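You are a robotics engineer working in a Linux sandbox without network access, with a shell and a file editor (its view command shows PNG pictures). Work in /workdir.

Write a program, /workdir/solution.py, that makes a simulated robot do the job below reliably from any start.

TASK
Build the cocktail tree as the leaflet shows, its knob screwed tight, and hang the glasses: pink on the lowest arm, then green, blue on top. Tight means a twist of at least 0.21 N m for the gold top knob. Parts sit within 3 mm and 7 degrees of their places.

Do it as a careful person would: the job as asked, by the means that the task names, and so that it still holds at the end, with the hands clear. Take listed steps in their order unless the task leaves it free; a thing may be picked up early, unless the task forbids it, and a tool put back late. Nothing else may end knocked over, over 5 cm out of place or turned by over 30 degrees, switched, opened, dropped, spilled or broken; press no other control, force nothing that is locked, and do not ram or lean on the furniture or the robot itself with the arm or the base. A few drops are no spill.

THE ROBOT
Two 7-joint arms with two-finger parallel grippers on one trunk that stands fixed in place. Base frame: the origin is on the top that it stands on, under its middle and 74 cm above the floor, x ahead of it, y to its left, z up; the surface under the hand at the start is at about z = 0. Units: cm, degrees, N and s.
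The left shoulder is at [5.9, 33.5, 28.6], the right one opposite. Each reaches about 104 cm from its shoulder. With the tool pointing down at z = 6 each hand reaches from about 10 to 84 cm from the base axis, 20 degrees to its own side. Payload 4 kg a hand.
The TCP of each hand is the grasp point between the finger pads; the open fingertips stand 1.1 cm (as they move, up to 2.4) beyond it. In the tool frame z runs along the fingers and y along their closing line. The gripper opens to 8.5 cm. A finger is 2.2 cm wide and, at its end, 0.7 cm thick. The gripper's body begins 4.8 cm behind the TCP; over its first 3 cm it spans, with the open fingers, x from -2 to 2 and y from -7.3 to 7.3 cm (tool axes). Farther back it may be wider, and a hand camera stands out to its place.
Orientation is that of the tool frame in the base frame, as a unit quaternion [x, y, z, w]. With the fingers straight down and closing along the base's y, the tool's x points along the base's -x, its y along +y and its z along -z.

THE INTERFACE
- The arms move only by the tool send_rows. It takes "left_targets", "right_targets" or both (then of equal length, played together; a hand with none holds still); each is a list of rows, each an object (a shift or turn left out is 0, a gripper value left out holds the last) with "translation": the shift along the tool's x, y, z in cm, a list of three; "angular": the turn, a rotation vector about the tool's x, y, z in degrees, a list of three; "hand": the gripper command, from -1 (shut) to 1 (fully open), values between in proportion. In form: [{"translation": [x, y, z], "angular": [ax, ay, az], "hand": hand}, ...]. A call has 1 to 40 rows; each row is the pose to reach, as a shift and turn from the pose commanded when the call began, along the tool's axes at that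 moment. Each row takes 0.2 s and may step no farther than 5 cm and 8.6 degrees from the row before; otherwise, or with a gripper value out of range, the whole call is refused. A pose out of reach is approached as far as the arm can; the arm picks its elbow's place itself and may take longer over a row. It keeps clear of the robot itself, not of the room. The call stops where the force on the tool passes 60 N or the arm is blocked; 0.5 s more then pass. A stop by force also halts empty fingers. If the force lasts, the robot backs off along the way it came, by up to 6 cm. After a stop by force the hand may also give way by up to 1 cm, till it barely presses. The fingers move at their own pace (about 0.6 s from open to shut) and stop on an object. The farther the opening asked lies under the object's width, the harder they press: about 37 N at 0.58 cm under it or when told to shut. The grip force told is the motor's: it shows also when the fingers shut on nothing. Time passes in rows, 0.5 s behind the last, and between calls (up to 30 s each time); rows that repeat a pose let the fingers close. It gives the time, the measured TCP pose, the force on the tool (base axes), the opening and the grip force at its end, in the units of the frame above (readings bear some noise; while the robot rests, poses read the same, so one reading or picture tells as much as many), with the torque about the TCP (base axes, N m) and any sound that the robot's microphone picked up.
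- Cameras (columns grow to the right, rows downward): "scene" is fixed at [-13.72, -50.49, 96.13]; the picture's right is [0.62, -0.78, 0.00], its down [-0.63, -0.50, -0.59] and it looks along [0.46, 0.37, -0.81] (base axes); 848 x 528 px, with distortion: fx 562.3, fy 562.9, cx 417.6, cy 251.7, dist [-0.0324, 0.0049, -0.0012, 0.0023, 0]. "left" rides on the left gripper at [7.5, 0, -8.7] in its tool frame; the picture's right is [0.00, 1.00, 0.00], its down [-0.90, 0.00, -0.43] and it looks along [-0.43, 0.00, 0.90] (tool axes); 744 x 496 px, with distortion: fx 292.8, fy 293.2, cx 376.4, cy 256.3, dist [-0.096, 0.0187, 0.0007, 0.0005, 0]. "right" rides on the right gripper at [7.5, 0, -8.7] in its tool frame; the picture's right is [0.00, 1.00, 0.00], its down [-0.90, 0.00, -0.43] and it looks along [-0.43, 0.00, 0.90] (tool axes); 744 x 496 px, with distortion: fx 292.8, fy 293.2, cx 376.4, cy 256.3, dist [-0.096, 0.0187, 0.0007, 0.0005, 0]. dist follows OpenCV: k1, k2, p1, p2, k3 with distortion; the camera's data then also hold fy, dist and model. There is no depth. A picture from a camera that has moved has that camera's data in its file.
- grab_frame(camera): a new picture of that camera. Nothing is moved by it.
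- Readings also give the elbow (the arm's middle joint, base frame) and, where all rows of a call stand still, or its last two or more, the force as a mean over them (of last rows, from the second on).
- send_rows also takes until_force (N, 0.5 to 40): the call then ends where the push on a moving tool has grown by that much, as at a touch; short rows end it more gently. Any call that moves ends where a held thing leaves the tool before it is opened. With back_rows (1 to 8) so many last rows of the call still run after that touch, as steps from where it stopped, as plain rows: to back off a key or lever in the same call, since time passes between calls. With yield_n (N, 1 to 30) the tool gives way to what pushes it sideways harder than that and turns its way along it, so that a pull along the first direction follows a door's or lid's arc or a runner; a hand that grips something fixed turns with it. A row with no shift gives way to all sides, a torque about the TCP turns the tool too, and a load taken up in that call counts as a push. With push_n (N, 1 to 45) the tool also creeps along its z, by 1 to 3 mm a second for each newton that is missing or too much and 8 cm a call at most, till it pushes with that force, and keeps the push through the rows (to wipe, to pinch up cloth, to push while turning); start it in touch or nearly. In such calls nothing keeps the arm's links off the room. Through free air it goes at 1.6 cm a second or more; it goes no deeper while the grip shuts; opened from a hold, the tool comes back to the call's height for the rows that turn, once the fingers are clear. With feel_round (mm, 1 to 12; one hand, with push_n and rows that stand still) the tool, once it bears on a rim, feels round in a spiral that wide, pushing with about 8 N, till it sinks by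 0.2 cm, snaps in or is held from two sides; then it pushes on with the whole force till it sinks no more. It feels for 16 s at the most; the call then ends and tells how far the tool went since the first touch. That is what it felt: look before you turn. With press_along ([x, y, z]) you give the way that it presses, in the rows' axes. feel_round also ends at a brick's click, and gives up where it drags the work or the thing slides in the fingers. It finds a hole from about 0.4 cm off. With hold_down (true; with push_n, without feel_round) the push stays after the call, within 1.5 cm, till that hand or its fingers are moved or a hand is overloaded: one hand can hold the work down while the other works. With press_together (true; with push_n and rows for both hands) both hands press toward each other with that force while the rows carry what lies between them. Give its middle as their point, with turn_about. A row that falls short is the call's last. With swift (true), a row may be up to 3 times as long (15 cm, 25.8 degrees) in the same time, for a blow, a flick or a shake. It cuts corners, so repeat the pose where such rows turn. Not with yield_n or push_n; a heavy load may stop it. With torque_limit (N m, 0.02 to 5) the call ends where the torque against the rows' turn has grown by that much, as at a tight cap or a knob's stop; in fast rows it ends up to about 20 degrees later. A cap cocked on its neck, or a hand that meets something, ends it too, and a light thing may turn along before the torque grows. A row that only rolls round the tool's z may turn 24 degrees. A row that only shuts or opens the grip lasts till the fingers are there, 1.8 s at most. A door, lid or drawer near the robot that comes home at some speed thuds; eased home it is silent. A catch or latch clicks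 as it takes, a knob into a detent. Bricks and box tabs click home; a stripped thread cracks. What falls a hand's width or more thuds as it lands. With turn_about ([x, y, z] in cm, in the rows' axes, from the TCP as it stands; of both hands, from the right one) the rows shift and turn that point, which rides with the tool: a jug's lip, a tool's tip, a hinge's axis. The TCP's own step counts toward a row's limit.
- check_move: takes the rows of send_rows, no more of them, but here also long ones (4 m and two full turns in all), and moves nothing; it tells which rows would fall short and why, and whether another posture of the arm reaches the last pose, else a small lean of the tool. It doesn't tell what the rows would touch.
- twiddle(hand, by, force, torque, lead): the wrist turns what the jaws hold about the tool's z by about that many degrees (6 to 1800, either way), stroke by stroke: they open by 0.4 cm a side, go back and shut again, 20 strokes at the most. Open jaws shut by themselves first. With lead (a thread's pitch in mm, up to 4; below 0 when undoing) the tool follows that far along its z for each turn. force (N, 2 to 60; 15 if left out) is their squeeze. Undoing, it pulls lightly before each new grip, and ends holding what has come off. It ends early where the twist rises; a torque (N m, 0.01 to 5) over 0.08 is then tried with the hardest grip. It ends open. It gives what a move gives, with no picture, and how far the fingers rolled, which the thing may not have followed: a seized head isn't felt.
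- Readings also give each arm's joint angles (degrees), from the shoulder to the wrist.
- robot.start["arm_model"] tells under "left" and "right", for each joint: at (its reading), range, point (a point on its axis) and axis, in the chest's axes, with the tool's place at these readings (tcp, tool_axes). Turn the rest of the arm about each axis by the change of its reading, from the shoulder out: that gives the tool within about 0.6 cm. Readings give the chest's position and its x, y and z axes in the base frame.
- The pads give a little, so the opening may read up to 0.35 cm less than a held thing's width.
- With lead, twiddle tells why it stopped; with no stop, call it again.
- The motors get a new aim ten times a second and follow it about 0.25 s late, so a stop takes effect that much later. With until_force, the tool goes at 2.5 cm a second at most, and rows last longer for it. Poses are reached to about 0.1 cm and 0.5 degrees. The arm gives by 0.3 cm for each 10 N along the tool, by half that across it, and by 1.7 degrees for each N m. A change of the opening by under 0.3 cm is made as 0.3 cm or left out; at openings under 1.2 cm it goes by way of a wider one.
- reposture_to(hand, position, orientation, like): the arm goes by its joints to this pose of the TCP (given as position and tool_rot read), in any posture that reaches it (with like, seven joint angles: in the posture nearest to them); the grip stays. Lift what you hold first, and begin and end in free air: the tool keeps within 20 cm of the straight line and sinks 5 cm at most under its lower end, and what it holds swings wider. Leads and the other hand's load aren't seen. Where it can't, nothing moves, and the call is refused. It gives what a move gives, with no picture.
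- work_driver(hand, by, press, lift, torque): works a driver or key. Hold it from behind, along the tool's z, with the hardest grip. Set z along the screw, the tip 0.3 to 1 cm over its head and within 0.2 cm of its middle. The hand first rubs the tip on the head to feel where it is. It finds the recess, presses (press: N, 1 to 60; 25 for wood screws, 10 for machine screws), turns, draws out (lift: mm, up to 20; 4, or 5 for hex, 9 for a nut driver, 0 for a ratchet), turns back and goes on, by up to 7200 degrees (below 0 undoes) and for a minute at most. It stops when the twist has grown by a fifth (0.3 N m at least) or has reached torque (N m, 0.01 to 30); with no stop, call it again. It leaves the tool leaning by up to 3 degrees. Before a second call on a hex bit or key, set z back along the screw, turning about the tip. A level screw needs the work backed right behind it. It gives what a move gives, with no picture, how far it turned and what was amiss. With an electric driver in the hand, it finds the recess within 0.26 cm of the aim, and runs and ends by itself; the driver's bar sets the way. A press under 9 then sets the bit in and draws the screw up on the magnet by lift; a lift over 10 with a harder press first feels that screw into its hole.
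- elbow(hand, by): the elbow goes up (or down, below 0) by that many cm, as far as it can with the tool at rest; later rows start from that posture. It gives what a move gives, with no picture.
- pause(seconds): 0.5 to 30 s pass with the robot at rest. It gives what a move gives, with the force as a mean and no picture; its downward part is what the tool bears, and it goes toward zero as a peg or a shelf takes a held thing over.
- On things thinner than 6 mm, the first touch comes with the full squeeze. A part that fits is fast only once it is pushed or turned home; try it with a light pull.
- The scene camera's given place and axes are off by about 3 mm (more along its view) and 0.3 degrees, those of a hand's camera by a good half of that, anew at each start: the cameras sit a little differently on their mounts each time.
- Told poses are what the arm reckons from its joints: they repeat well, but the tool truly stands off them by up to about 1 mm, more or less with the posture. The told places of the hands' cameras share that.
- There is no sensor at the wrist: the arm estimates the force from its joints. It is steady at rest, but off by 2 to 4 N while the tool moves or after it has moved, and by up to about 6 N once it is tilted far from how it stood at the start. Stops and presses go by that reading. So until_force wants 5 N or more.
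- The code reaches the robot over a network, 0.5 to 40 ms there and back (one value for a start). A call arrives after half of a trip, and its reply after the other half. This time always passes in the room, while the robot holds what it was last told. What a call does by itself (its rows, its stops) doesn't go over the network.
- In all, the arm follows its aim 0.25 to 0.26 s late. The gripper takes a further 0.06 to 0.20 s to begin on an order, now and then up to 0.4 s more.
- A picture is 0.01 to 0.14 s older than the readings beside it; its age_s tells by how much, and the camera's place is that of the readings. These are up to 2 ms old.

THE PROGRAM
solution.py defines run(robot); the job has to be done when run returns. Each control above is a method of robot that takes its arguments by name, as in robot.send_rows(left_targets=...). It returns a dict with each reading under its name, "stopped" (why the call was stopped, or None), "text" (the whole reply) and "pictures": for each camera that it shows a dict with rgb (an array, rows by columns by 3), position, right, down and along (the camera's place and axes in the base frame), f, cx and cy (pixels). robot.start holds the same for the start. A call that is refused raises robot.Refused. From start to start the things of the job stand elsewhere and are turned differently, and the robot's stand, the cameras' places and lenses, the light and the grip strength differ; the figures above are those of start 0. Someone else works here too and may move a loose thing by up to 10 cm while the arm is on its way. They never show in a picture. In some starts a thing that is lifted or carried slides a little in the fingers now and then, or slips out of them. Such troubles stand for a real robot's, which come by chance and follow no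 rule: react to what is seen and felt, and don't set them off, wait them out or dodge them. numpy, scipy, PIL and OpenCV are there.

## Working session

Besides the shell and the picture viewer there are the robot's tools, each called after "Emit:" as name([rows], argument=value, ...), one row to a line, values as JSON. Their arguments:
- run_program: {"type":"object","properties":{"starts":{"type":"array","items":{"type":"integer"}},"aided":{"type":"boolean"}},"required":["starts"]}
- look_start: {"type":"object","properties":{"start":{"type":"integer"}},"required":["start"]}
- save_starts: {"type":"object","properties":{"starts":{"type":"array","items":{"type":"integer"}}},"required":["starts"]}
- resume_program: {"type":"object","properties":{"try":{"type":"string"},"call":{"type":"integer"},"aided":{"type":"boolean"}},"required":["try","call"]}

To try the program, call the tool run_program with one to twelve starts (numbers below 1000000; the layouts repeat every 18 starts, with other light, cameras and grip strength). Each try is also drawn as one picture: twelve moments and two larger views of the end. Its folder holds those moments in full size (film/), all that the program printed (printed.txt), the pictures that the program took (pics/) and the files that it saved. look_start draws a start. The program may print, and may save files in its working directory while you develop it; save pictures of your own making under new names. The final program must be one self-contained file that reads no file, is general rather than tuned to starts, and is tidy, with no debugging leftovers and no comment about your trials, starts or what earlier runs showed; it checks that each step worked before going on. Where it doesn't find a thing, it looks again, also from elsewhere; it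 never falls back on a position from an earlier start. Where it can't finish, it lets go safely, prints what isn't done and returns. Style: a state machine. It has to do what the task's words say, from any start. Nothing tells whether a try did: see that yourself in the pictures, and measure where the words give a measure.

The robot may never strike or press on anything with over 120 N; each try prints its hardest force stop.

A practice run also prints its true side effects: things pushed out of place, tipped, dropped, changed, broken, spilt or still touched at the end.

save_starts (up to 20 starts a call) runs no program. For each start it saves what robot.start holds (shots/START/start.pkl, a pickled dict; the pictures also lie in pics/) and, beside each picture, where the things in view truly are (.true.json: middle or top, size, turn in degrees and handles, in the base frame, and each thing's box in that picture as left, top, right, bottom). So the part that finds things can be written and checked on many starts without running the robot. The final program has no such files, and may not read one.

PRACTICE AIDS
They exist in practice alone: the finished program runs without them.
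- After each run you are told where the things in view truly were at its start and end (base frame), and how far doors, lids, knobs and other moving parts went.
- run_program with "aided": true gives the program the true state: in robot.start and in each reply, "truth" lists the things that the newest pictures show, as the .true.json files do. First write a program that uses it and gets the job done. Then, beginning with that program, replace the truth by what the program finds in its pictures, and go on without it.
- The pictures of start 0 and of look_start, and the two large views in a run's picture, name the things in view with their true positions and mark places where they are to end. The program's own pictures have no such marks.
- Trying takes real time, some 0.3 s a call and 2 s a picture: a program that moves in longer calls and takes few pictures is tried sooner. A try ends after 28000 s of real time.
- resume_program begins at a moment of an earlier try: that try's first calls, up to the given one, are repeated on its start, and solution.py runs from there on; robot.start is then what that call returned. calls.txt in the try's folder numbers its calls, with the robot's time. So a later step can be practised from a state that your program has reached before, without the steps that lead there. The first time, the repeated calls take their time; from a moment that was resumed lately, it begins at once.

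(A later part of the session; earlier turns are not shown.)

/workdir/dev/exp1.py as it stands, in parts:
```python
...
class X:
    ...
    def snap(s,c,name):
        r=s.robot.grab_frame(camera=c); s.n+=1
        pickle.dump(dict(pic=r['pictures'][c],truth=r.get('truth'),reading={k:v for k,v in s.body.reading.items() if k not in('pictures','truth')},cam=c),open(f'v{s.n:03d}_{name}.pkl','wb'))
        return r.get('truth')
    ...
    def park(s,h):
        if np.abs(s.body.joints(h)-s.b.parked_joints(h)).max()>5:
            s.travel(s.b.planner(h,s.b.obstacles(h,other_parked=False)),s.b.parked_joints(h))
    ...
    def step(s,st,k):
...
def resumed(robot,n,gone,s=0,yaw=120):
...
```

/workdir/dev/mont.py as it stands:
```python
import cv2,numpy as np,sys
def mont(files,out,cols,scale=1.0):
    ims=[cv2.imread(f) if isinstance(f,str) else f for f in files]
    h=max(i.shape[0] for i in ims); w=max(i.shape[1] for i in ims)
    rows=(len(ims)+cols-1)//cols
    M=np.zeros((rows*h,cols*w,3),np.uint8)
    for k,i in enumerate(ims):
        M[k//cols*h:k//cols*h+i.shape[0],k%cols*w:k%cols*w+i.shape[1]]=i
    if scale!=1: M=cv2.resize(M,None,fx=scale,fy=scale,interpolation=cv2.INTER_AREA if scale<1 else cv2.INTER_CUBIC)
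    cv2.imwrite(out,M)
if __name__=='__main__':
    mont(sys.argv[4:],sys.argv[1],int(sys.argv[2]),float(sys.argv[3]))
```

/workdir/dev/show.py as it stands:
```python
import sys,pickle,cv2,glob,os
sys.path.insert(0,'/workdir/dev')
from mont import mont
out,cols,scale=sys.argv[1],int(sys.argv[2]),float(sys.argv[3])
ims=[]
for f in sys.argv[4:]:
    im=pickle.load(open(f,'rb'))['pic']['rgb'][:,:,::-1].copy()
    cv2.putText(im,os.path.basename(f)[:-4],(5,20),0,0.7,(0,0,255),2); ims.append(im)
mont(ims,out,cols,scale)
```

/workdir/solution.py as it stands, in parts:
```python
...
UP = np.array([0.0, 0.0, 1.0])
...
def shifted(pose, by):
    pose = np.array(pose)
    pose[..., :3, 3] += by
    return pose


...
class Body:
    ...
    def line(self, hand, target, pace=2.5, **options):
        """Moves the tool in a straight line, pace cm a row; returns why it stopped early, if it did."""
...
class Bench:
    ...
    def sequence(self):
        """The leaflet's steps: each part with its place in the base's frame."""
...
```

View /workdir/runs/007_start0/film.png

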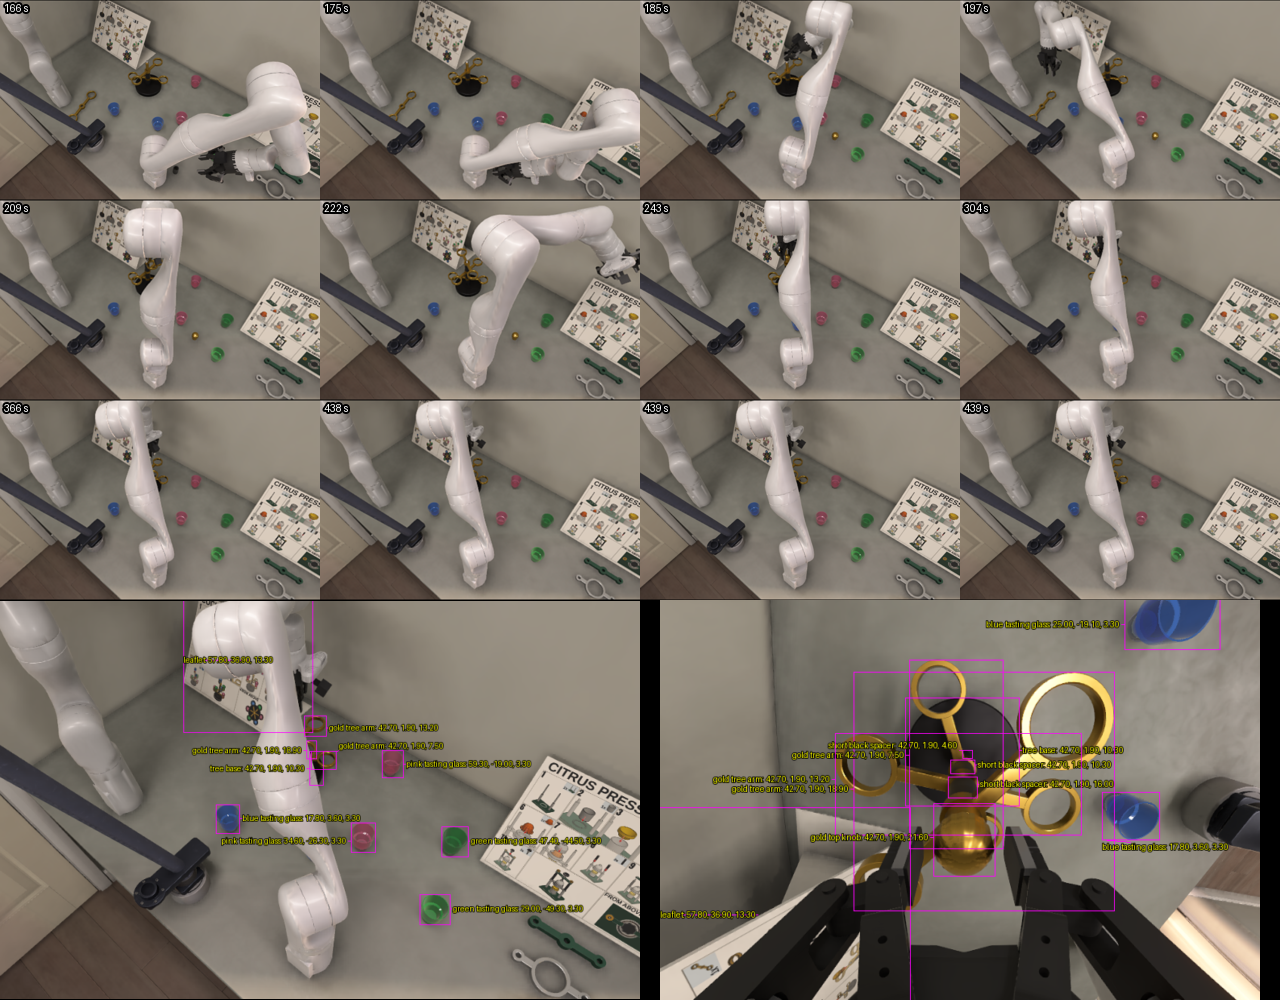

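Emit:
resume_program(try="007_start0", call=156, aided=true)

```text
start 0: the program ran to its end; ended at 485 s after 51 calls; force stops 0; side effects: ct knob is still touched; picture: runs/008_start0/film.png
truly, at the start (base frame, cm): tree base middle [42.7, 1.9, 10.3], turned -1.0 degrees; short black spacer middle [35.6, -16.8, 2.3], turned -168.0 degrees; gold tree arm middle [9.5, 20.8, 0.6], turned 14.0 degrees; pink tasting glass middle [59.3, -19.0, 3.3], turned -126.0 degrees; pink tasting glass middle [34.6, -26.3, 3.3], turned 53.0 degrees; short black spacer middle [13.0, -38.5, 2.3], turned 26.0 degrees; gold tree arm middle [30.4, 28.7, 0.6], turned -106.0 degrees; green tasting glass middle [29.0, -49.3, 3.3], turned -100.0 degrees; green tasting glass middle [47.4, -44.5, 3.3], turned -173.0 degrees; short black spacer middle [29.6, -10.6, 2.3], turned -100.0 degrees; gold tree arm middle [41.3, 33.6, 0.6], turned -85.0 degrees; blue tasting glass middle [25.0, -19.1, 3.3], turned -158.0 degrees; blue tasting glass middle [17.8, 3.6, 3.3], turned -120.0 degrees; gold top knob middle [32.0, -36.4, 2.2], turned 70.0 degrees; leaflet middle [57.8, 36.9, 13.3], turned -91.0 degrees
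truly, at the end (base frame, cm): tree base middle [42.7, 1.9, 10.3], turned -1.0 degrees; short black spacer middle [42.7, 1.9, 10.3], turned -137.0 degrees; gold tree arm middle [42.7, 1.9, 18.9], turned -123.0 degrees; pink tasting glass middle [59.3, -19.0, 3.3], turned -126.0 degrees; pink tasting glass middle [34.6, -26.3, 3.3], turned 53.0 degrees; short black spacer middle [42.7, 1.9, 16.0], turned 27.0 degrees; gold tree arm middle [42.7, 1.9, 7.5], turned 118.0 degrees; green tasting glass middle [29.0, -49.3, 3.3], turned -100.0 degrees; green tasting glass middle [47.4, -44.5, 3.3], turned -173.0 degrees; gold tree arm middle [42.7, 1.9, 13.2], turned 178.0 degrees; blue tasting glass middle [17.8, 3.6, 3.3], turned -120.0 degrees; gold top knob middle [42.7, 1.9, 21.6], turned 28.0 degrees; leaflet middle [57.8, 36.9, 13.3], turned -91.0 degrees
, 1.96, 23.93] F [2.2, 1.9, 1.9] T [-0.35, 0.27, 0.43] gap 3.08 36.9 None []
459 20 yaw -96.3 [(-1.0, [42.7, 1.9, 10.3]), (39.0, [42.7, 1.9, 21.6])] right [42.73, 1.96, 23.93] F [2.4, 1.0, 0.4] T [-0.28, 0.11, 0.37] gap 3.08 37.0 None []
461 22 yaw -98.2 [(-1.0, [42.7, 1.9, 10.3]), (38.0, [42.7, 1.9, 21.6])] right [42.74, 1.95, 23.93] F [3.4, 1.1, 0.1] T [-0.25, 0.38, 0.4] gap 3.08 37.1 None []
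463 24 yaw -99.9 [(-1.0, [42.7, 1.9, 10.3]), (36.0, [42.7, 1.9, 21.6])] right [42.74, 1.95, 23.93] F [4.7, 2.9, -0.9] T [-0.25, 0.45, 0.44] gap 3.12 37.0 None []
464 26 yaw -102.2 [(-1.0, [42.7, 1.9, 10.3]), (35.0, [42.7, 1.9, 21.6])] right [42.74, 1.95, 23.93] F [3.9, 1.9, -0.5] T [-0.17, 0.05, 0.48] gap 3.12 37.0 None []
466 28 yaw -104.0 [(-1.0, [42.7, 1.9, 10.3]), (33.0, [42.7, 1.9, 21.6])] right [42.74, 1.94, 23.92] F [2.6, 1.7, 0.4] T [-0.04, -0.24, 0.63] gap 3.12 36.9 None []
468 30 yaw -106.0 [(-1.0, [42.7, 1.9, 10.3]), (32.0, [42.7, 1.9, 21.6])] right [42.75, 1.94, 23.92] F [0.1, -0.5, -0.9] T [-0.12, -0.04, 0.5] gap 3.12 36.9 None []
470 32 yaw -107.8 [(-1.0, [42.7, 1.9, 10.3]), (30.0, [42.7, 1.9, 21.6])] right [42.75, 1.93, 23.92] F [1.3, 0.1, -1.2] T [0.02, -0.24, 0.53] gap 3.12 36.3 None []
471 34 yaw -109.6 [(-1.0, [42.7, 1.9, 10.3]), (29.0, [42.7, 1.9, 21.6])] right [42.75, 1.93, 23.92] F [0.8, 0.3, 0.2] T [-0.09, -0.16, 0.8] gap 3.12 36.6 None []
473 36 yaw -111.9 [(-1.0, [42.7, 1.9, 10.3]), (29.0, [42.7, 1.9, 21.6])] right [42.76, 1.95, 23.92] F [0.5, 0.3, 1.1] T [-0.1, -0.14, 0.51] gap 3.16 36.6 None []
475 38 yaw -113.8 [(-1.0, [42.7, 1.9, 10.3]), (29.0, [42.7, 1.9, 21.6])] right [42.74, 1.9, 23.91] F [3.8, 0.1, 0.4] T [0.07, 0.18, 0.47] gap 3.16 37.0 None []
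477 40 yaw -116.1 [(-1.0, [42.7, 1.9, 10.3]), (28.0, [42.7, 1.9, 21.6])] right [42.73, 1.87, 23.91] F [1.7, -1.7, 0.6] T [0.06, 0.25, 0.42] gap 3.16 37.5 None []
478 42 yaw -118.0 [(-1.0, [42.7, 1.9, 10.3]), (28.0, [42.7, 1.9, 21.6])] right [42.74, 1.89, 23.91] F [2.2, 0.1, 1.8] T [-0.1, 0.17, 0.52] gap 3.2 37.2 None []
480 44 yaw -120.3 [(-1.0, [42.7, 1.9, 10.3]), (28.0, [42.7, 1.9, 21.6])] right [42.75, 1.9, 23.91] F [2.6, 0.9, 1.7] T [-0.13, 0.23, 0.37] gap 3.2 36.3 None []
482 46 yaw -122.5 [(-1.0, [42.7, 1.9, 10.3]), (28.0, [42.7, 1.9, 21.6])] right [42.74, 1.88, 23.9] F [2.1, 1.3, 1.0] T [-0.21, 0.2, 0.27] gap 3.2 37.1 None []
484 48 yaw -124.2 [(-1.0, [42.7, 1.9, 10.3]), (28.0, [42.7, 1.9, 21.6])] right [42.75, 1.88, 23.9] F [-0.5, 0.9, 1.3] T [-0.28, -0.25, 0.33] gap 3.2 37.2 None []
```

```bash
cd /workdir && cut -c1-170 runs/008_start0/printed.txt
```

```text
[(-1.0, [42.7, 1.9, 10.3]), (48.0, [42.7, 1.9, 21.6])]
440 open right [42.71, 1.91, 23.92] F [1.7, 0.1, 1.3] T [-0.16, 0.12, -0.05] gap 4.64 0.1 None []
443 shut right [42.71, 1.91, 23.93] F [1.7, 0.1, 1.4] T [-0.18, 0.1, -0.06] gap 3.16 36.6 None []
444 2 yaw -78.6 [(-1.0, [42.7, 1.9, 10.3]), (47.0, [42.7, 1.9, 21.6])] right [42.71, 1.93, 23.93] F [1.9, -0.1, 1.4] T [-0.01, 0.23, 0.16] gap 3.16 36.7 None []
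445 4 yaw -80.6 [(-1.0, [42.7, 1.9, 10.3]), (47.0, [42.7, 1.9, 21.6])] right [42.71, 1.94, 23.93] F [2.1, 0.6, 0.0] T [-0.2, 0.2, 0.3] gap 3.16 36.9 None []
447 6 yaw -82.5 [(-1.0, [42.7, 1.9, 10.3]), (47.0, [42.7, 1.9, 21.6])] right [42.71, 1.94, 23.93] F [0.9, -1.3, -0.1] T [0.26, 0.13, 0.14] gap 3.16 36.8 None []
449 8 yaw -84.6 [(-1.0, [42.7, 1.9, 10.3]), (47.0, [42.7, 1.9, 21.6])] right [42.72, 1.92, 23.93] F [0.7, 0.3, -0.5] T [-0.15, 0.12, 0.12] gap 3.12 36.4 None []
451 10 yaw -86.5 [(-1.0, [42.7, 1.9, 10.3]), (47.0, [42.7, 1.9, 21.6])] right [42.72, 1.92, 23.93] F [0.8, -0.5, -1.3] T [-0.1, 0.07, 0.19] gap 3.12 36.9 None []
452 12 yaw -88.4 [(-1.0, [42.7, 1.9, 10.3]), (46.0, [42.7, 1.9, 21.6])] right [42.72, 1.94, 23.93] F [1.2, -0.8, -0.2] T [0.09, 0.1, 0.31] gap 3.08 37.2 None []
454 14 yaw -90.4 [(-1.0, [42.7, 1.9, 10.3]), (44.0, [42.7, 1.9, 21.6])] right [42.73, 1.95, 23.93] F [2.4, 1.3, 0.4] T [-0.26, 0.21, 0.25] gap 3.08 36.9 None []
456 16 yaw -92.3 [(-1.0, [42.7, 1.9, 10.3]), (42.0, [42.7, 1.9, 21.6])] right [42.73, 1.95, 23.93] F [3.0, 0.8, 0.1] T [-0.26, 0.44, 0.43] gap 3.08 36.7 None []
458 18 yaw -94.2 [(-1.0, [42.7, 1.9, 10.3]), (41.0, [42.7, 1.9, 21.6])] right [42.73, 1.96, 23.93] F [2.2, 1.9, 1.9] T [-0.35, 0.27, 0.43] gap 3.08 36.9 None []
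459 20 yaw -96.3 [(-1.0, [42.7, 1.9, 10.3]), (39.0, [42.7, 1.9, 21.6])] right [42.73, 1.96, 23.93] F [2.4, 1.0, 0.4] T [-0.28, 0.11, 0.37] gap 3.08 37.0 None []
461 22 yaw -98.2 [(-1.0, [42.7, 1.9, 10.3]), (38.0, [42.7, 1.9, 21.6])] right [42.74, 1.95, 23.93] F [3.4, 1.1, 0.1] T [-0.25, 0.38, 0.4] gap 3.08 37.1 None []
463 24 yaw -99.9 [(-1.0, [42.7, 1.9, 10.3]), (36.0, [42.7, 1.9, 21.6])] right [42.74, 1.95, 23.93] F [4.7, 2.9, -0.9] T [-0.25, 0.45, 0.44] gap 3.12 37.0 None []
464 26 yaw -102.2 [(-1.0, [42.7, 1.9, 10.3]), (35.0, [42.7, 1.9, 21.6])] right [42.74, 1.95, 23.93] F [3.9, 1.9, -0.5] T [-0.17, 0.05, 0.48] gap 3.12 37.0 None []
466 28 yaw -104.0 [(-1.0, [42.7, 1.9, 10.3]), (33.0, [42.7, 1.9, 21.6])] right [42.74, 1.94, 23.92] F [2.6, 1.7, 0.4] T [-0.04, -0.24, 0.63] gap 3.12 36.9 None []
468 30 yaw -106.0 [(-1.0, [42.7, 1.9, 10.3]), (32.0, [42.7, 1.9, 21.6])] right [42.75, 1.94, 23.92] F [0.1, -0.5, -0.9] T [-0.12, -0.04, 0.5] gap 3.12 36.9 None []
470 32 yaw -107.8 [(-1.0, [42.7, 1.9, 10.3]), (30.0, [42.7, 1.9, 21.6])] right [42.75, 1.93, 23.92] F [1.3, 0.1, -1.2] T [0.02, -0.24, 0.53] gap 3.12 36.3 None []
471 34 yaw -109.6 [(-1.0, [42.7, 1.9, 10.3]), (29.0, [42.7, 1.9, 21.6])] right [42.75, 1.93, 23.92] F [0.8, 0.3, 0.2] T [-0.09, -0.16, 0.8] gap 3.12 36.6 None []
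473 36 yaw -111.9 [(-1.0, [42.7, 1.9, 10.3]), (29.0, [42.7, 1.9, 21.6])] right [42.76, 1.95, 23.92] F [0.5, 0.3, 1.1] T [-0.1, -0.14, 0.51] gap 3.16 36.6 None []
475 38 yaw -113.8 [(-1.0, [42.7, 1.9, 10.3]), (29.0, [42.7, 1.9, 21.6])] right [42.74, 1.9, 23.91] F [3.8, 0.1, 0.4] T [0.07, 0.18, 0.47] gap 3.16 37.0 None []
477 40 yaw -116.1 [(-1.0, [42.7, 1.9, 10.3]), (28.0, [42.7, 1.9, 21.6])] right [42.73, 1.87, 23.91] F [1.7, -1.7, 0.6] T [0.06, 0.25, 0.42] gap 3.16 37.5 None []
478 42 yaw -118.0 [(-1.0, [42.7, 1.9, 10.3]), (28.0, [42.7, 1.9, 21.6])] right [42.74, 1.89, 23.91] F [2.2, 0.1, 1.8] T [-0.1, 0.17, 0.52] gap 3.2 37.2 None []
480 44 yaw -120.3 [(-1.0, [42.7, 1.9, 10.3]), (28.0, [42.7, 1.9, 21.6])] right [42.75, 1.9, 23.91] F [2.6, 0.9, 1.7] T [-0.13, 0.23, 0.37] gap 3.2 36.3 None []
482 46 yaw -122.5 [(-1.0, [42.7, 1.9, 10.3]), (28.0, [42.7, 1.9, 21.6])] right [42.74, 1.88, 23.9] F [2.1, 1.3, 1.0] T [-0.21, 0.2, 0.27] gap 3.2 37.1 None []
484 48 yaw -124.2 [(-1.0, [42.7, 1.9, 10.3]), (28.0, [42.7, 1.9, 21.6])] right [42.75, 1.88, 23.9] F [-0.5, 0.9, 1.3] T [-0.28, -0.25, 0.33] gap 3.2 37.2 None []
```

```bash
cd /workdir && cat > dev/run2.py <<'EOF'

def run(robot):
    x=resumed(robot,7,[(29.6,-10.6),(35.6,-16.8),(30.4,28.7),(41.3,33.6),(13,-38.5),(9.5,20.8),(32,-36.4)])
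    x.body.line('right',shifted(x.body.commanded['right'],8*UP))
    x.snap('right','knob_done')
    for k,st in list(enumerate(x.b.sequence()))[7:]: r=x.step(st,k)
    x.park('right'); x.park('left')
    x.snap('scene','end')
EOF
cat src/[123]*.py dev/exp1.py dev/run2.py > solution.py
```

```text
(no output)
```

Emit:
resume_program(try="007_start0", call=156, aided=true)

```text
start 0: the program crashed; ended at 461 s after 17 calls; force stops 0; side effects: ct pink0 is still touched; picture: runs/009_start0/film.png
truly, at the start (base frame, cm): tree base middle [42.7, 1.9, 10.3], turned -1.0 degrees; short black spacer middle [35.6, -16.8, 2.3], turned -168.0 degrees; gold tree arm middle [9.5, 20.8, 0.6], turned 14.0 degrees; pink tasting glass middle [59.3, -19.0, 3.3], turned -126.0 degrees; pink tasting glass middle [34.6, -26.3, 3.3], turned 53.0 degrees; short black spacer middle [13.0, -38.5, 2.3], turned 26.0 degrees; gold tree arm middle [30.4, 28.7, 0.6], turned -106.0 degrees; green tasting glass middle [29.0, -49.3, 3.3], turned -100.0 degrees; green tasting glass middle [47.4, -44.5, 3.3], turned -173.0 degrees; short black spacer middle [29.6, -10.6, 2.3], turned -100.0 degrees; gold tree arm middle [41.3, 33.6, 0.6], turned -85.0 degrees; blue tasting glass middle [25.0, -19.1, 3.3], turned -158.0 degrees; blue tasting glass middle [17.8, 3.6, 3.3], turned -120.0 degrees; gold top knob middle [32.0, -36.4, 2.2], turned 70.0 degrees; leaflet middle [57.8, 36.9, 13.3], turned -91.0 degrees
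truly, at the end (base frame, cm): gold tree arm middle [42.7, 1.9, 18.9], turned -121.0 degrees; pink tasting glass middle [36.4, 30.3, 38.2], turned -38.0 degrees; pink tasting glass middle [34.6, -26.3, 3.3], turned 53.0 degrees; gold tree arm middle [42.7, 1.9, 7.5], turned 119.0 degrees; green tasting glass middle [29.0, -49.3, 3.3], turned -100.0 degrees; green tasting glass middle [47.4, -44.5, 3.3], turned -173.0 degrees; gold tree arm middle [42.7, 1.9, 13.2], turned 179.0 degrees; blue tasting glass middle [25.0, -19.1, 3.3], turned -158.0 degrees; blue tasting glass middle [17.8, 3.6, 3.3], turned -120.0 degrees; leaflet middle [57.8, 36.9, 13.3], turned -91.0 degrees
  repo None 9.7
456 grip pink right [59.17, -19.21, 6.63] F [0.0, 2.6, -0.6] T [-0.18, 0.02, -0.19] gap 5.76 36.3 None []
458 lifted right [59.06, -19.26, 17.62] F [0.0, 2.8, -1.7] T [-0.28, -0.06, -0.21] gap 5.76 37.3 None []
Traceback (most recent call last):
  File "solution.py", line 524, in call
    self.reading = getattr(self.robot, control)(**arguments)
                   ~~~~~~~~~~~~~~~~~~~~~~~~~~~~^^^^^^^^^^^^^
Refused: it found no way there; nothing moved

The above exception was the direct cause of the following exception:

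Traceback (most recent call last):
  File "solution.py", line 805, in run
    for k,st in list(enumerate(x.b.sequence()))[7:]: r=x.step(st,k)
                                                       ~~~~~~^^^^^^
  File "solution.py", line 784, in step
    s.travel(b.planner(h,b.obstacles(h),st.kind,hold),W.joints,W.waypoints[0])
    ~~~~~~~~^^^^^^^^^^^^^^^^^^^^^^^^^^^^^^^^^^^^^^^^^^^^^^^^^^^^^^^^^^^^^^^^^^
  File "solution.py", line 759, in travel
    st=s.body.reposture(h,w,target if k==len(path)-1 else None)
  File "solution.py", line 560, in reposture
    return self.call("reposture_to", hand, target, {
           ~~~~~~~~~^^^^^^^^^^^^^^^^^^^^^^^^^^^^^^^^
  File "solution.py", line 526, in call
    raise Trouble(f"{control} was refused: {refusal}") from refusal
<run_path>.Trouble: reposture_to was refused: it found no way there; nothing moved
```

```bash
cd /workdir; cut -c1-260 runs/009_start0/printed.txt
```

```text
  repo None 9.7
456 grip pink right [59.17, -19.21, 6.63] F [0.0, 2.6, -0.6] T [-0.18, 0.02, -0.19] gap 5.76 36.3 None []
458 lifted right [59.06, -19.26, 17.62] F [0.0, 2.8, -1.7] T [-0.28, -0.06, -0.21] gap 5.76 37.3 None []
Traceback (most recent call last):
  File "solution.py", line 524, in call
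    self.reading = getattr(self.robot, control)(**arguments)
                   ~~~~~~~~~~~~~~~~~~~~~~~~~~~~^^^^^^^^^^^^^
Refused: it found no way there; nothing moved

The above exception was the direct cause of the following exception:

Traceback (most recent call last):
  File "solution.py", line 805, in run
    for k,st in list(enumerate(x.b.sequence()))[7:]: r=x.step(st,k)
                                                       ~~~~~~^^^^^^
  File "solution.py", line 784, in step
    s.travel(b.planner(h,b.obstacles(h),st.kind,hold),W.joints,W.waypoints[0])
    ~~~~~~~~^^^^^^^^^^^^^^^^^^^^^^^^^^^^^^^^^^^^^^^^^^^^^^^^^^^^^^^^^^^^^^^^^^
  File "solution.py", line 759, in travel
    st=s.body.reposture(h,w,target if k==len(path)-1 else None)
  File "solution.py", line 560, in reposture
    return self.call("reposture_to", hand, target, {
           ~~~~~~~~~^^^^^^^^^^^^^^^^^^^^^^^^^^^^^^^^
  File "solution.py", line 526, in call
    raise Trouble(f"{control} was refused: {refusal}") from refusal
<run_path>.Trouble: reposture_to was refused: it found no way there; nothing moved
```

Emit:
resume_program(try="007_start0", call=156, aided=true)

```text
start 0: the program ran to its end; ended at 618 s after 132 calls; force stops 0; side effects: none; picture: runs/010_start0/film.png
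truly, at the start (base frame, cm): tree base middle [42.7, 1.9, 10.3], turned -1.0 degrees; short black spacer middle [35.6, -16.8, 2.3], turned -168.0 degrees; gold tree arm middle [9.5, 20.8, 0.6], turned 14.0 degrees; pink tasting glass middle [59.3, -19.0, 3.3], turned -126.0 degrees; pink tasting glass middle [34.6, -26.3, 3.3], turned 53.0 degrees; short black spacer middle [13.0, -38.5, 2.3], turned 26.0 degrees; gold tree arm middle [30.4, 28.7, 0.6], turned -106.0 degrees; green tasting glass middle [29.0, -49.3, 3.3], turned -100.0 degrees; green tasting glass middle [47.4, -44.5, 3.3], turned -173.0 degrees; short black spacer middle [29.6, -10.6, 2.3], turned -100.0 degrees; gold tree arm middle [41.3, 33.6, 0.6], turned -85.0 degrees; blue tasting glass middle [25.0, -19.1, 3.3], turned -158.0 degrees; blue tasting glass middle [17.8, 3.6, 3.3], turned -120.0 degrees; gold top knob middle [32.0, -36.4, 2.2], turned 70.0 degrees; leaflet middle [57.8, 36.9, 13.3], turned -91.0 degrees
truly, at the end (base frame, cm): tree base middle [42.7, 1.9, 10.3], turned -1.0 degrees; gold tree arm middle [42.7, 1.9, 18.9], turned -121.0 degrees; pink tasting glass middle [38.5, 9.3, 8.6], turned 133.0 degrees; pink tasting glass middle [46.7, -5.5, 8.6], turned -46.0 degrees; gold tree arm middle [42.7, 1.9, 7.5], turned 119.0 degrees; green tasting glass middle [34.3, 2.0, 14.3], turned 104.0 degrees; green tasting glass middle [51.3, 1.7, 14.3], turned -106.0 degrees; gold tree arm middle [42.7, 1.9, 13.2], turned 179.0 degrees; blue tasting glass middle [38.3, -5.4, 20.0], turned -106.0 degrees; blue tasting glass middle [47.1, 9.2, 20.0], turned -1.0 degrees; gold top knob middle [42.7, 1.9, 21.6], turned 48.0 degrees
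, 0.3] T [-0.15, 0.1, -0.22] gap 8.04 0.1 None []
  placed ([34.3, 2.0, 14.3], 104.0, 0, [11.0, 17.6]) want [34.2   2.05 11.6 ] 179
  base [42.7, 1.9, 10.3] -1.0 0
  repo None 9.6
543 grip green right [47.38, -44.31, 6.68] F [1.2, -1.7, 0.0] T [0.26, 0.14, -0.07] gap 5.56 36.4 None []
545 lifted right [47.37, -44.34, 17.68] F [1.3, -1.0, -1.2] T [0.1, 0.18, 0.01] gap 5.56 36.4 None []
  held exp [51.15  1.76 29.88] -106.2 true [51.2, 1.8, 29.9] -106.0 0 base {'name': 'tree base', 'centre': [42.7, 1.9, 10.3], 'size': [15.0, 15.0, 20.7], 'yaw': -1.0, 'tilt': 0, 'foot_top_z': [0.0, 20.7]}
553 down right [51.03, 1.81, 18.29] F [0.5, -1.4, 0.3] T [0.14, 0.0, -0.01] gap 5.56 36.8 None []
  left to go [-0.   -0.02  0.01]
554 released right [51.03, 1.8, 18.29] F [0.5, -1.4, 0.9] T [0.15, 0.01, 0.01] gap 8.04 0.1 None []
  placed ([51.3, 1.7, 14.3], -106.0, 0, [11.0, 17.6]) want [51.2   1.75 11.6 ] 179
  base [42.7, 1.9, 10.3] -1.0 0
  repo None 9.3
575 grip blue left [25.28, -19.13, 6.64] F [2.0, 1.1, 1.5] T [0.02, 0.12, 0.2] gap 5.76 36.6 None []
577 lifted left [25.28, -19.11, 17.63] F [1.1, 1.2, 1.3] T [0.03, -0.23, 0.11] gap 5.76 36.3 None []
  held exp [38.33 -5.38 29.61] -106.2 true [38.3, -5.4, 29.6] -107.0 0 base {'name': 'tree base', 'centre': [42.7, 1.9, 10.3], 'size': [15.0, 15.0, 20.7], 'yaw': -1.0, 'tilt': 0, 'foot_top_z': [0.0, 20.7]}
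582 down left [38.52, -5.19, 23.9] F [0.9, 0.8, 2.0] T [0.1, -0.09, 0.1] gap 5.76 37.1 None []
  left to go [-0.   -0.   -0.04]
584 released left [38.52, -5.18, 23.9] F [0.9, 0.6, 2.4] T [0.11, -0.08, 0.1] gap 8.0 0.2 None []
  placed ([38.3, -5.4, 20.0], -106.0, 0, [16.7, 23.3]) want [38.32 -5.39 17.3 ] -121
  base [42.7, 1.9, 10.3] -1.0 0
  repo None 9.2
600 grip blue left [17.95, 3.3, 6.66] F [-0.9, 2.0, 0.2] T [0.09, 0.05, 0.22] gap 5.76 37.0 None []
602 lifted left [17.94, 3.35, 17.65] F [0.9, 0.9, -0.8] T [0.09, 0.08, 0.2] gap 5.76 36.6 None []
  held exp [47.09  9.21 29.61] -1.0 true [47.1, 9.3, 29.6] -1.0 0 base {'name': 'tree base', 'centre': [42.7, 1.9, 10.3], 'size': [15.0, 15.0, 20.7], 'yaw': -1.0, 'tilt': 0, 'foot_top_z': [0.0, 20.7]}
610 down left [47.26, 9.42, 23.92] F [1.2, 0.3, 1.8] T [-0.01, -0.07, -0.07] gap 5.76 36.8 None []
  left to go [-0.01 -0.04 -0.04]
612 released left [47.26, 9.42, 23.92] F [1.4, 0.4, 2.4] T [-0.02, -0.04, -0.08] gap 8.0 0.1 None []
  placed ([47.1, 9.2, 20.0], -1.0, 0, [16.7, 23.3]) want [47.08  9.19 17.3 ] -121
  base [42.7, 1.9, 10.3] -1.0 0
  repo None 9.2
  repo None 4.3
```

```bash
cd /workdir; cut -c1-260 runs/010_start0/printed.txt
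```

```text
  repo None 9.7
456 grip pink right [59.12, -19.26, 6.64] F [1.9, 2.0, 4.3] T [-0.31, 0.3, 0.02] gap 5.76 36.9 None []
458 lifted right [59.09, -19.24, 17.68] F [1.3, 2.3, -3.2] T [-0.11, -0.03, -0.13] gap 5.76 36.5 None []
REFUSED reposture_to was refused: it found no way there; nothing moved from [ 53.   29.9  -2.2  60.6 -25.9  60.9 -74.4] to [67.78 39.94 -0.54 62.03 27.62 91.09 62.75]
[[35.07 28.73 40.63]
 [34.32 25.97 35.78]
 [34.2  22.69 31.87]
 [34.67 19.15 29.04]
 [35.63 15.61 27.37]
 [36.91 12.33 26.88]
 [38.33  9.53 27.54]] [141, 152, 163, 172, 171, 161, 150]
other [27.2  2.7  9.7 20.5 -2.6 84.8  0.8]
  ok 1 [60.39 34.92 -1.37 61.31  0.86 76.   -5.82] [60.4 34.9 -1.2 61.2  0.7 76.1 -6. ]
  ok 1 [67.78 39.94 -0.54 62.03 27.62 91.09 62.75] [66.8 40.2 -2.5 61.6 28.7 91.7 62.1]
  held exp [38.6   9.38 24.2 ] 133.9 true [38.5, 9.4, 24.2] 133.0 0 base {'name': 'tree base', 'centre': [42.7, 1.9, 10.3], 'size': [15.0, 15.0, 20.7], 'yaw': -1.0, 'tilt': 0, 'foot_top_z': [0.0, 20.7]}
474 down right [38.3, 9.48, 12.51] F [2.8, -0.2, -0.7] T [-0.02, 0.36, -0.13] gap 5.76 36.4 None []
  left to go [-0.03 -0.05 -0.03]
476 released right [38.32, 9.49, 12.52] F [2.8, -0.2, -0.2] T [-0.02, 0.37, -0.14] gap 8.0 0.2 None []
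  placed ([38.5, 9.3, 8.6], 133.0, 0, [5.3, 11.9]) want [38.58  9.33  5.9 ] 119
  base [42.7, 1.9, 10.3] -1.0 0
  repo None 9.7
489 grip pink right [34.8, -26.15, 6.64] F [3.5, -1.0, 0.4] T [0.14, 0.4, 0.0] gap 5.56 36.9 None []
491 lifted right [34.77, -26.07, 17.66] F [1.5, -0.4, -0.2] T [0.02, 0.12, -0.04] gap 5.56 36.8 None []
  held exp [46.85 -5.48 24.19] -45.9 true [46.7, -5.4, 24.3] -46.0 2 base {'name': 'tree base', 'centre': [42.7, 1.9, 10.3], 'size': [15.0, 15.0, 20.7], 'yaw': -1.0, 'tilt': 0, 'foot_top_z': [0.0, 20.7]}
500 down right [46.96, -5.77, 12.5] F [0.2, -1.2, 3.4] T [-0.15, -0.21, 0.03] gap 5.56 36.9 None []
  left to go [ 0.04 -0.   -0.04]
502 released right [46.96, -5.77, 12.5] F [0.2, -1.2, 3.8] T [-0.14, -0.2, 0.03] gap 8.04 0.0 None []
  placed ([46.7, -5.5, 8.6], -46.0, 0, [5.3, 11.9]) want [46.82 -5.53  5.9 ] 119
  base [42.7, 1.9, 10.3] -1.0 0
  repo None 9.6
516 grip green right [29.14, -49.56, 6.61] F [0.0, 1.8, 2.7] T [-0.31, -0.17, 0.09] gap 5.56 37.0 None []
518 lifted right [29.14, -49.55, 17.59] F [1.1, -1.6, 0.6] T [0.09, 0.02, -0.02] gap 5.56 37.0 None []
  held exp [34.19  2.05 29.95] 103.8 true [34.2, 2.1, 30.0] 103.0 0 base {'name': 'tree base', 'centre': [42.7, 1.9, 10.3], 'size': [15.0, 15.0, 20.7], 'yaw': -1.0, 'tilt': 0, 'foot_top_z': [0.0, 20.7]}
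527 down right [33.98, 2.2, 18.2] F [0.1, 0.7, -0.2] T [-0.13, 0.1, -0.21] gap 5.56 36.8 None []
  left to go [ 0.04  0.02 -0.01]
528 released right [33.98, 2.2, 18.19] F [0.2, 0.7, 0.3] T [-0.15, 0.1, -0.22] gap 8.04 0.1 None []
  placed ([34.3, 2.0, 14.3], 104.0, 0, [11.0, 17.6]) want [34.2   2.05 11.6 ] 179
  base [42.7, 1.9, 10.3] -1.0 0
  repo None 9.6
543 grip green right [47.38, -44.31, 6.68] F [1.2, -1.7, 0.0] T [0.26, 0.14, -0.07] gap 5.56 36.4 None []
545 lifted right [47.37, -44.34, 17.68] F [1.3, -1.0, -1.2] T [0.1, 0.18, 0.01] gap 5.56 36.4 None []
  held exp [51.15  1.76 29.88] -106.2 true [51.2, 1.8, 29.9] -106.0 0 base {'name': 'tree base', 'centre': [42.7, 1.9, 10.3], 'size': [15.0, 15.0, 20.7], 'yaw': -1.0, 'tilt': 0, 'foot_top_z': [0.0, 20.7]}
553 down right [51.03, 1.81, 18.29] F [0.5, -1.4, 0.3] T [0.14, 0.0, -0.01] gap 5.56 36.8 None []
  left to go [-0.   -0.02  0.01]
554 released right [51.03, 1.8, 18.29] F [0.5, -1.4, 0.9] T [0.15, 0.01, 0.01] gap 8.04 0.1 None []
  placed ([51.3, 1.7, 14.3], -106.0, 0, [11.0, 17.6]) want [51.2   1.75 11.6 ] 179
  base [42.7, 1.9, 10.3] -1.0 0
  repo None 9.3
575 grip blue left [25.28, -19.13, 6.64] F [2.0, 1.1, 1.5] T [0.02, 0.12, 0.2] gap 5.76 36.6 None []
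577 lifted left [25.28, -19.11, 17.63] F [1.1, 1.2, 1.3] T [0.03, -0.23, 0.11] gap 5.76 36.3 None []
  held exp [38.33 -5.38 29.61] -106.2 true [38.3, -5.4, 29.6] -107.0 0 base {'name': 'tree base', 'centre': [42.7, 1.9, 10.3], 'size': [15.0, 15.0, 20.7], 'yaw': -1.0, 'tilt': 0, 'foot_top_z': [0.0, 20.7]}
582 down left [38.52, -5.19, 23.9] F [0.9, 0.8, 2.0] T [0.1, -0.09, 0.1] gap 5.76 37.1 None []
  left to go [-0.   -0.   -0.04]
584 released left [38.52, -5.18, 23.9] F [0.9, 0.6, 2.4] T [0.11, -0.08, 0.1] gap 8.0 0.2 None []
  placed ([38.3, -5.4, 20.0], -106.0, 0, [16.7, 23.3]) want [38.32 -5.39 17.3 ] -121
  base [42.7, 1.9, 10.3] -1.0 0
  repo None 9.2
600 grip blue left [17.95, 3.3, 6.66] F [-0.9, 2.0, 0.2] T [0.09, 0.05, 0.22] gap 5.76 37.0 None []
602 lifted left [17.94, 3.35, 17.65] F [0.9, 0.9, -0.8] T [0.09, 0.08, 0.2] gap 5.76 36.6 None []
  held exp [47.09  9.21 29.61] -1.0 true [47.1, 9.3, 29.6] -1.0 0 base {'name': 'tree base', 'centre': [42.7, 1.9, 10.3], 'size': [15.0, 15.0, 20.7], 'yaw': -1.0, 'tilt': 0, 'foot_top_z': [0.0, 20.7]}
610 down left [47.26, 9.42, 23.92] F [1.2, 0.3, 1.8] T [-0.01, -0.07, -0.07] gap 5.76 36.8 None []
  left to go [-0.01 -0.04 -0.04]
612 released left [47.26, 9.42, 23.92] F [1.4, 0.4, 2.4] T [-0.02, -0.04, -0.08] gap 8.0 0.1 None []
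  placed ([47.1, 9.2, 20.0], -1.0, 0, [16.7, 23.3]) want [47.08  9.19 17.3 ] -121
  base [42.7, 1.9, 10.3] -1.0 0
  repo None 9.2
  repo None 4.3
```

```bash
cd /workdir && ls runs/010_start0 | head -50 && python3 dev/show.py pics/m1.png 3 0.7 runs/010_start0/v001*.pkl runs/010_start0/v002*.pkl runs/010_start0/v003*.pkl runs/010_start0/v004*.pkl runs/010_start0/v005*.pkl runs/010_start0/v006*.pkl runs/010_start0/v014*.pkl runs/010_start0/v024*.pkl runs/010_start0/v031*.pkl; python3 dev/mont.py pics/m2.png 4 0.45 $(for i in $(seq 0 17); do echo shots/$i/pics/000_scene.png; done)
```

```text
calls.txt
film
film.png
pics
printed.txt
solution.py
v001_knob_done.pkl
v002_7_pink_hover.pkl
v003_7_pink_low.pkl
v004_7_pink_held.pkl
v005_7_pink_entry.pkl
v006_7_pink_done.pkl
v007_8_pink_hover.pkl
v008_8_pink_low.pkl
v009_8_pink_held.pkl
v010_8_pink_entry.pkl
v011_8_pink_done.pkl
v012_9_green_hover.pkl
v013_9_green_low.pkl
v014_9_green_held.pkl
v015_9_green_entry.pkl
v016_9_green_done.pkl
v017_10_green_hover.pkl
v018_10_green_low.pkl
v019_10_green_held.pkl
v020_10_green_entry.pkl
v021_10_green_done.pkl
v022_11_blue_hover.pkl
v023_11_blue_low.pkl
v024_11_blue_held.pkl
v025_11_blue_entry.pkl
v026_11_blue_done.pkl
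v027_12_blue_hover.pkl
v028_12_blue_low.pkl
v029_12_blue_held.pkl
v030_12_blue_entry.pkl
v031_12_blue_done.pkl
v032_end.pkl
```

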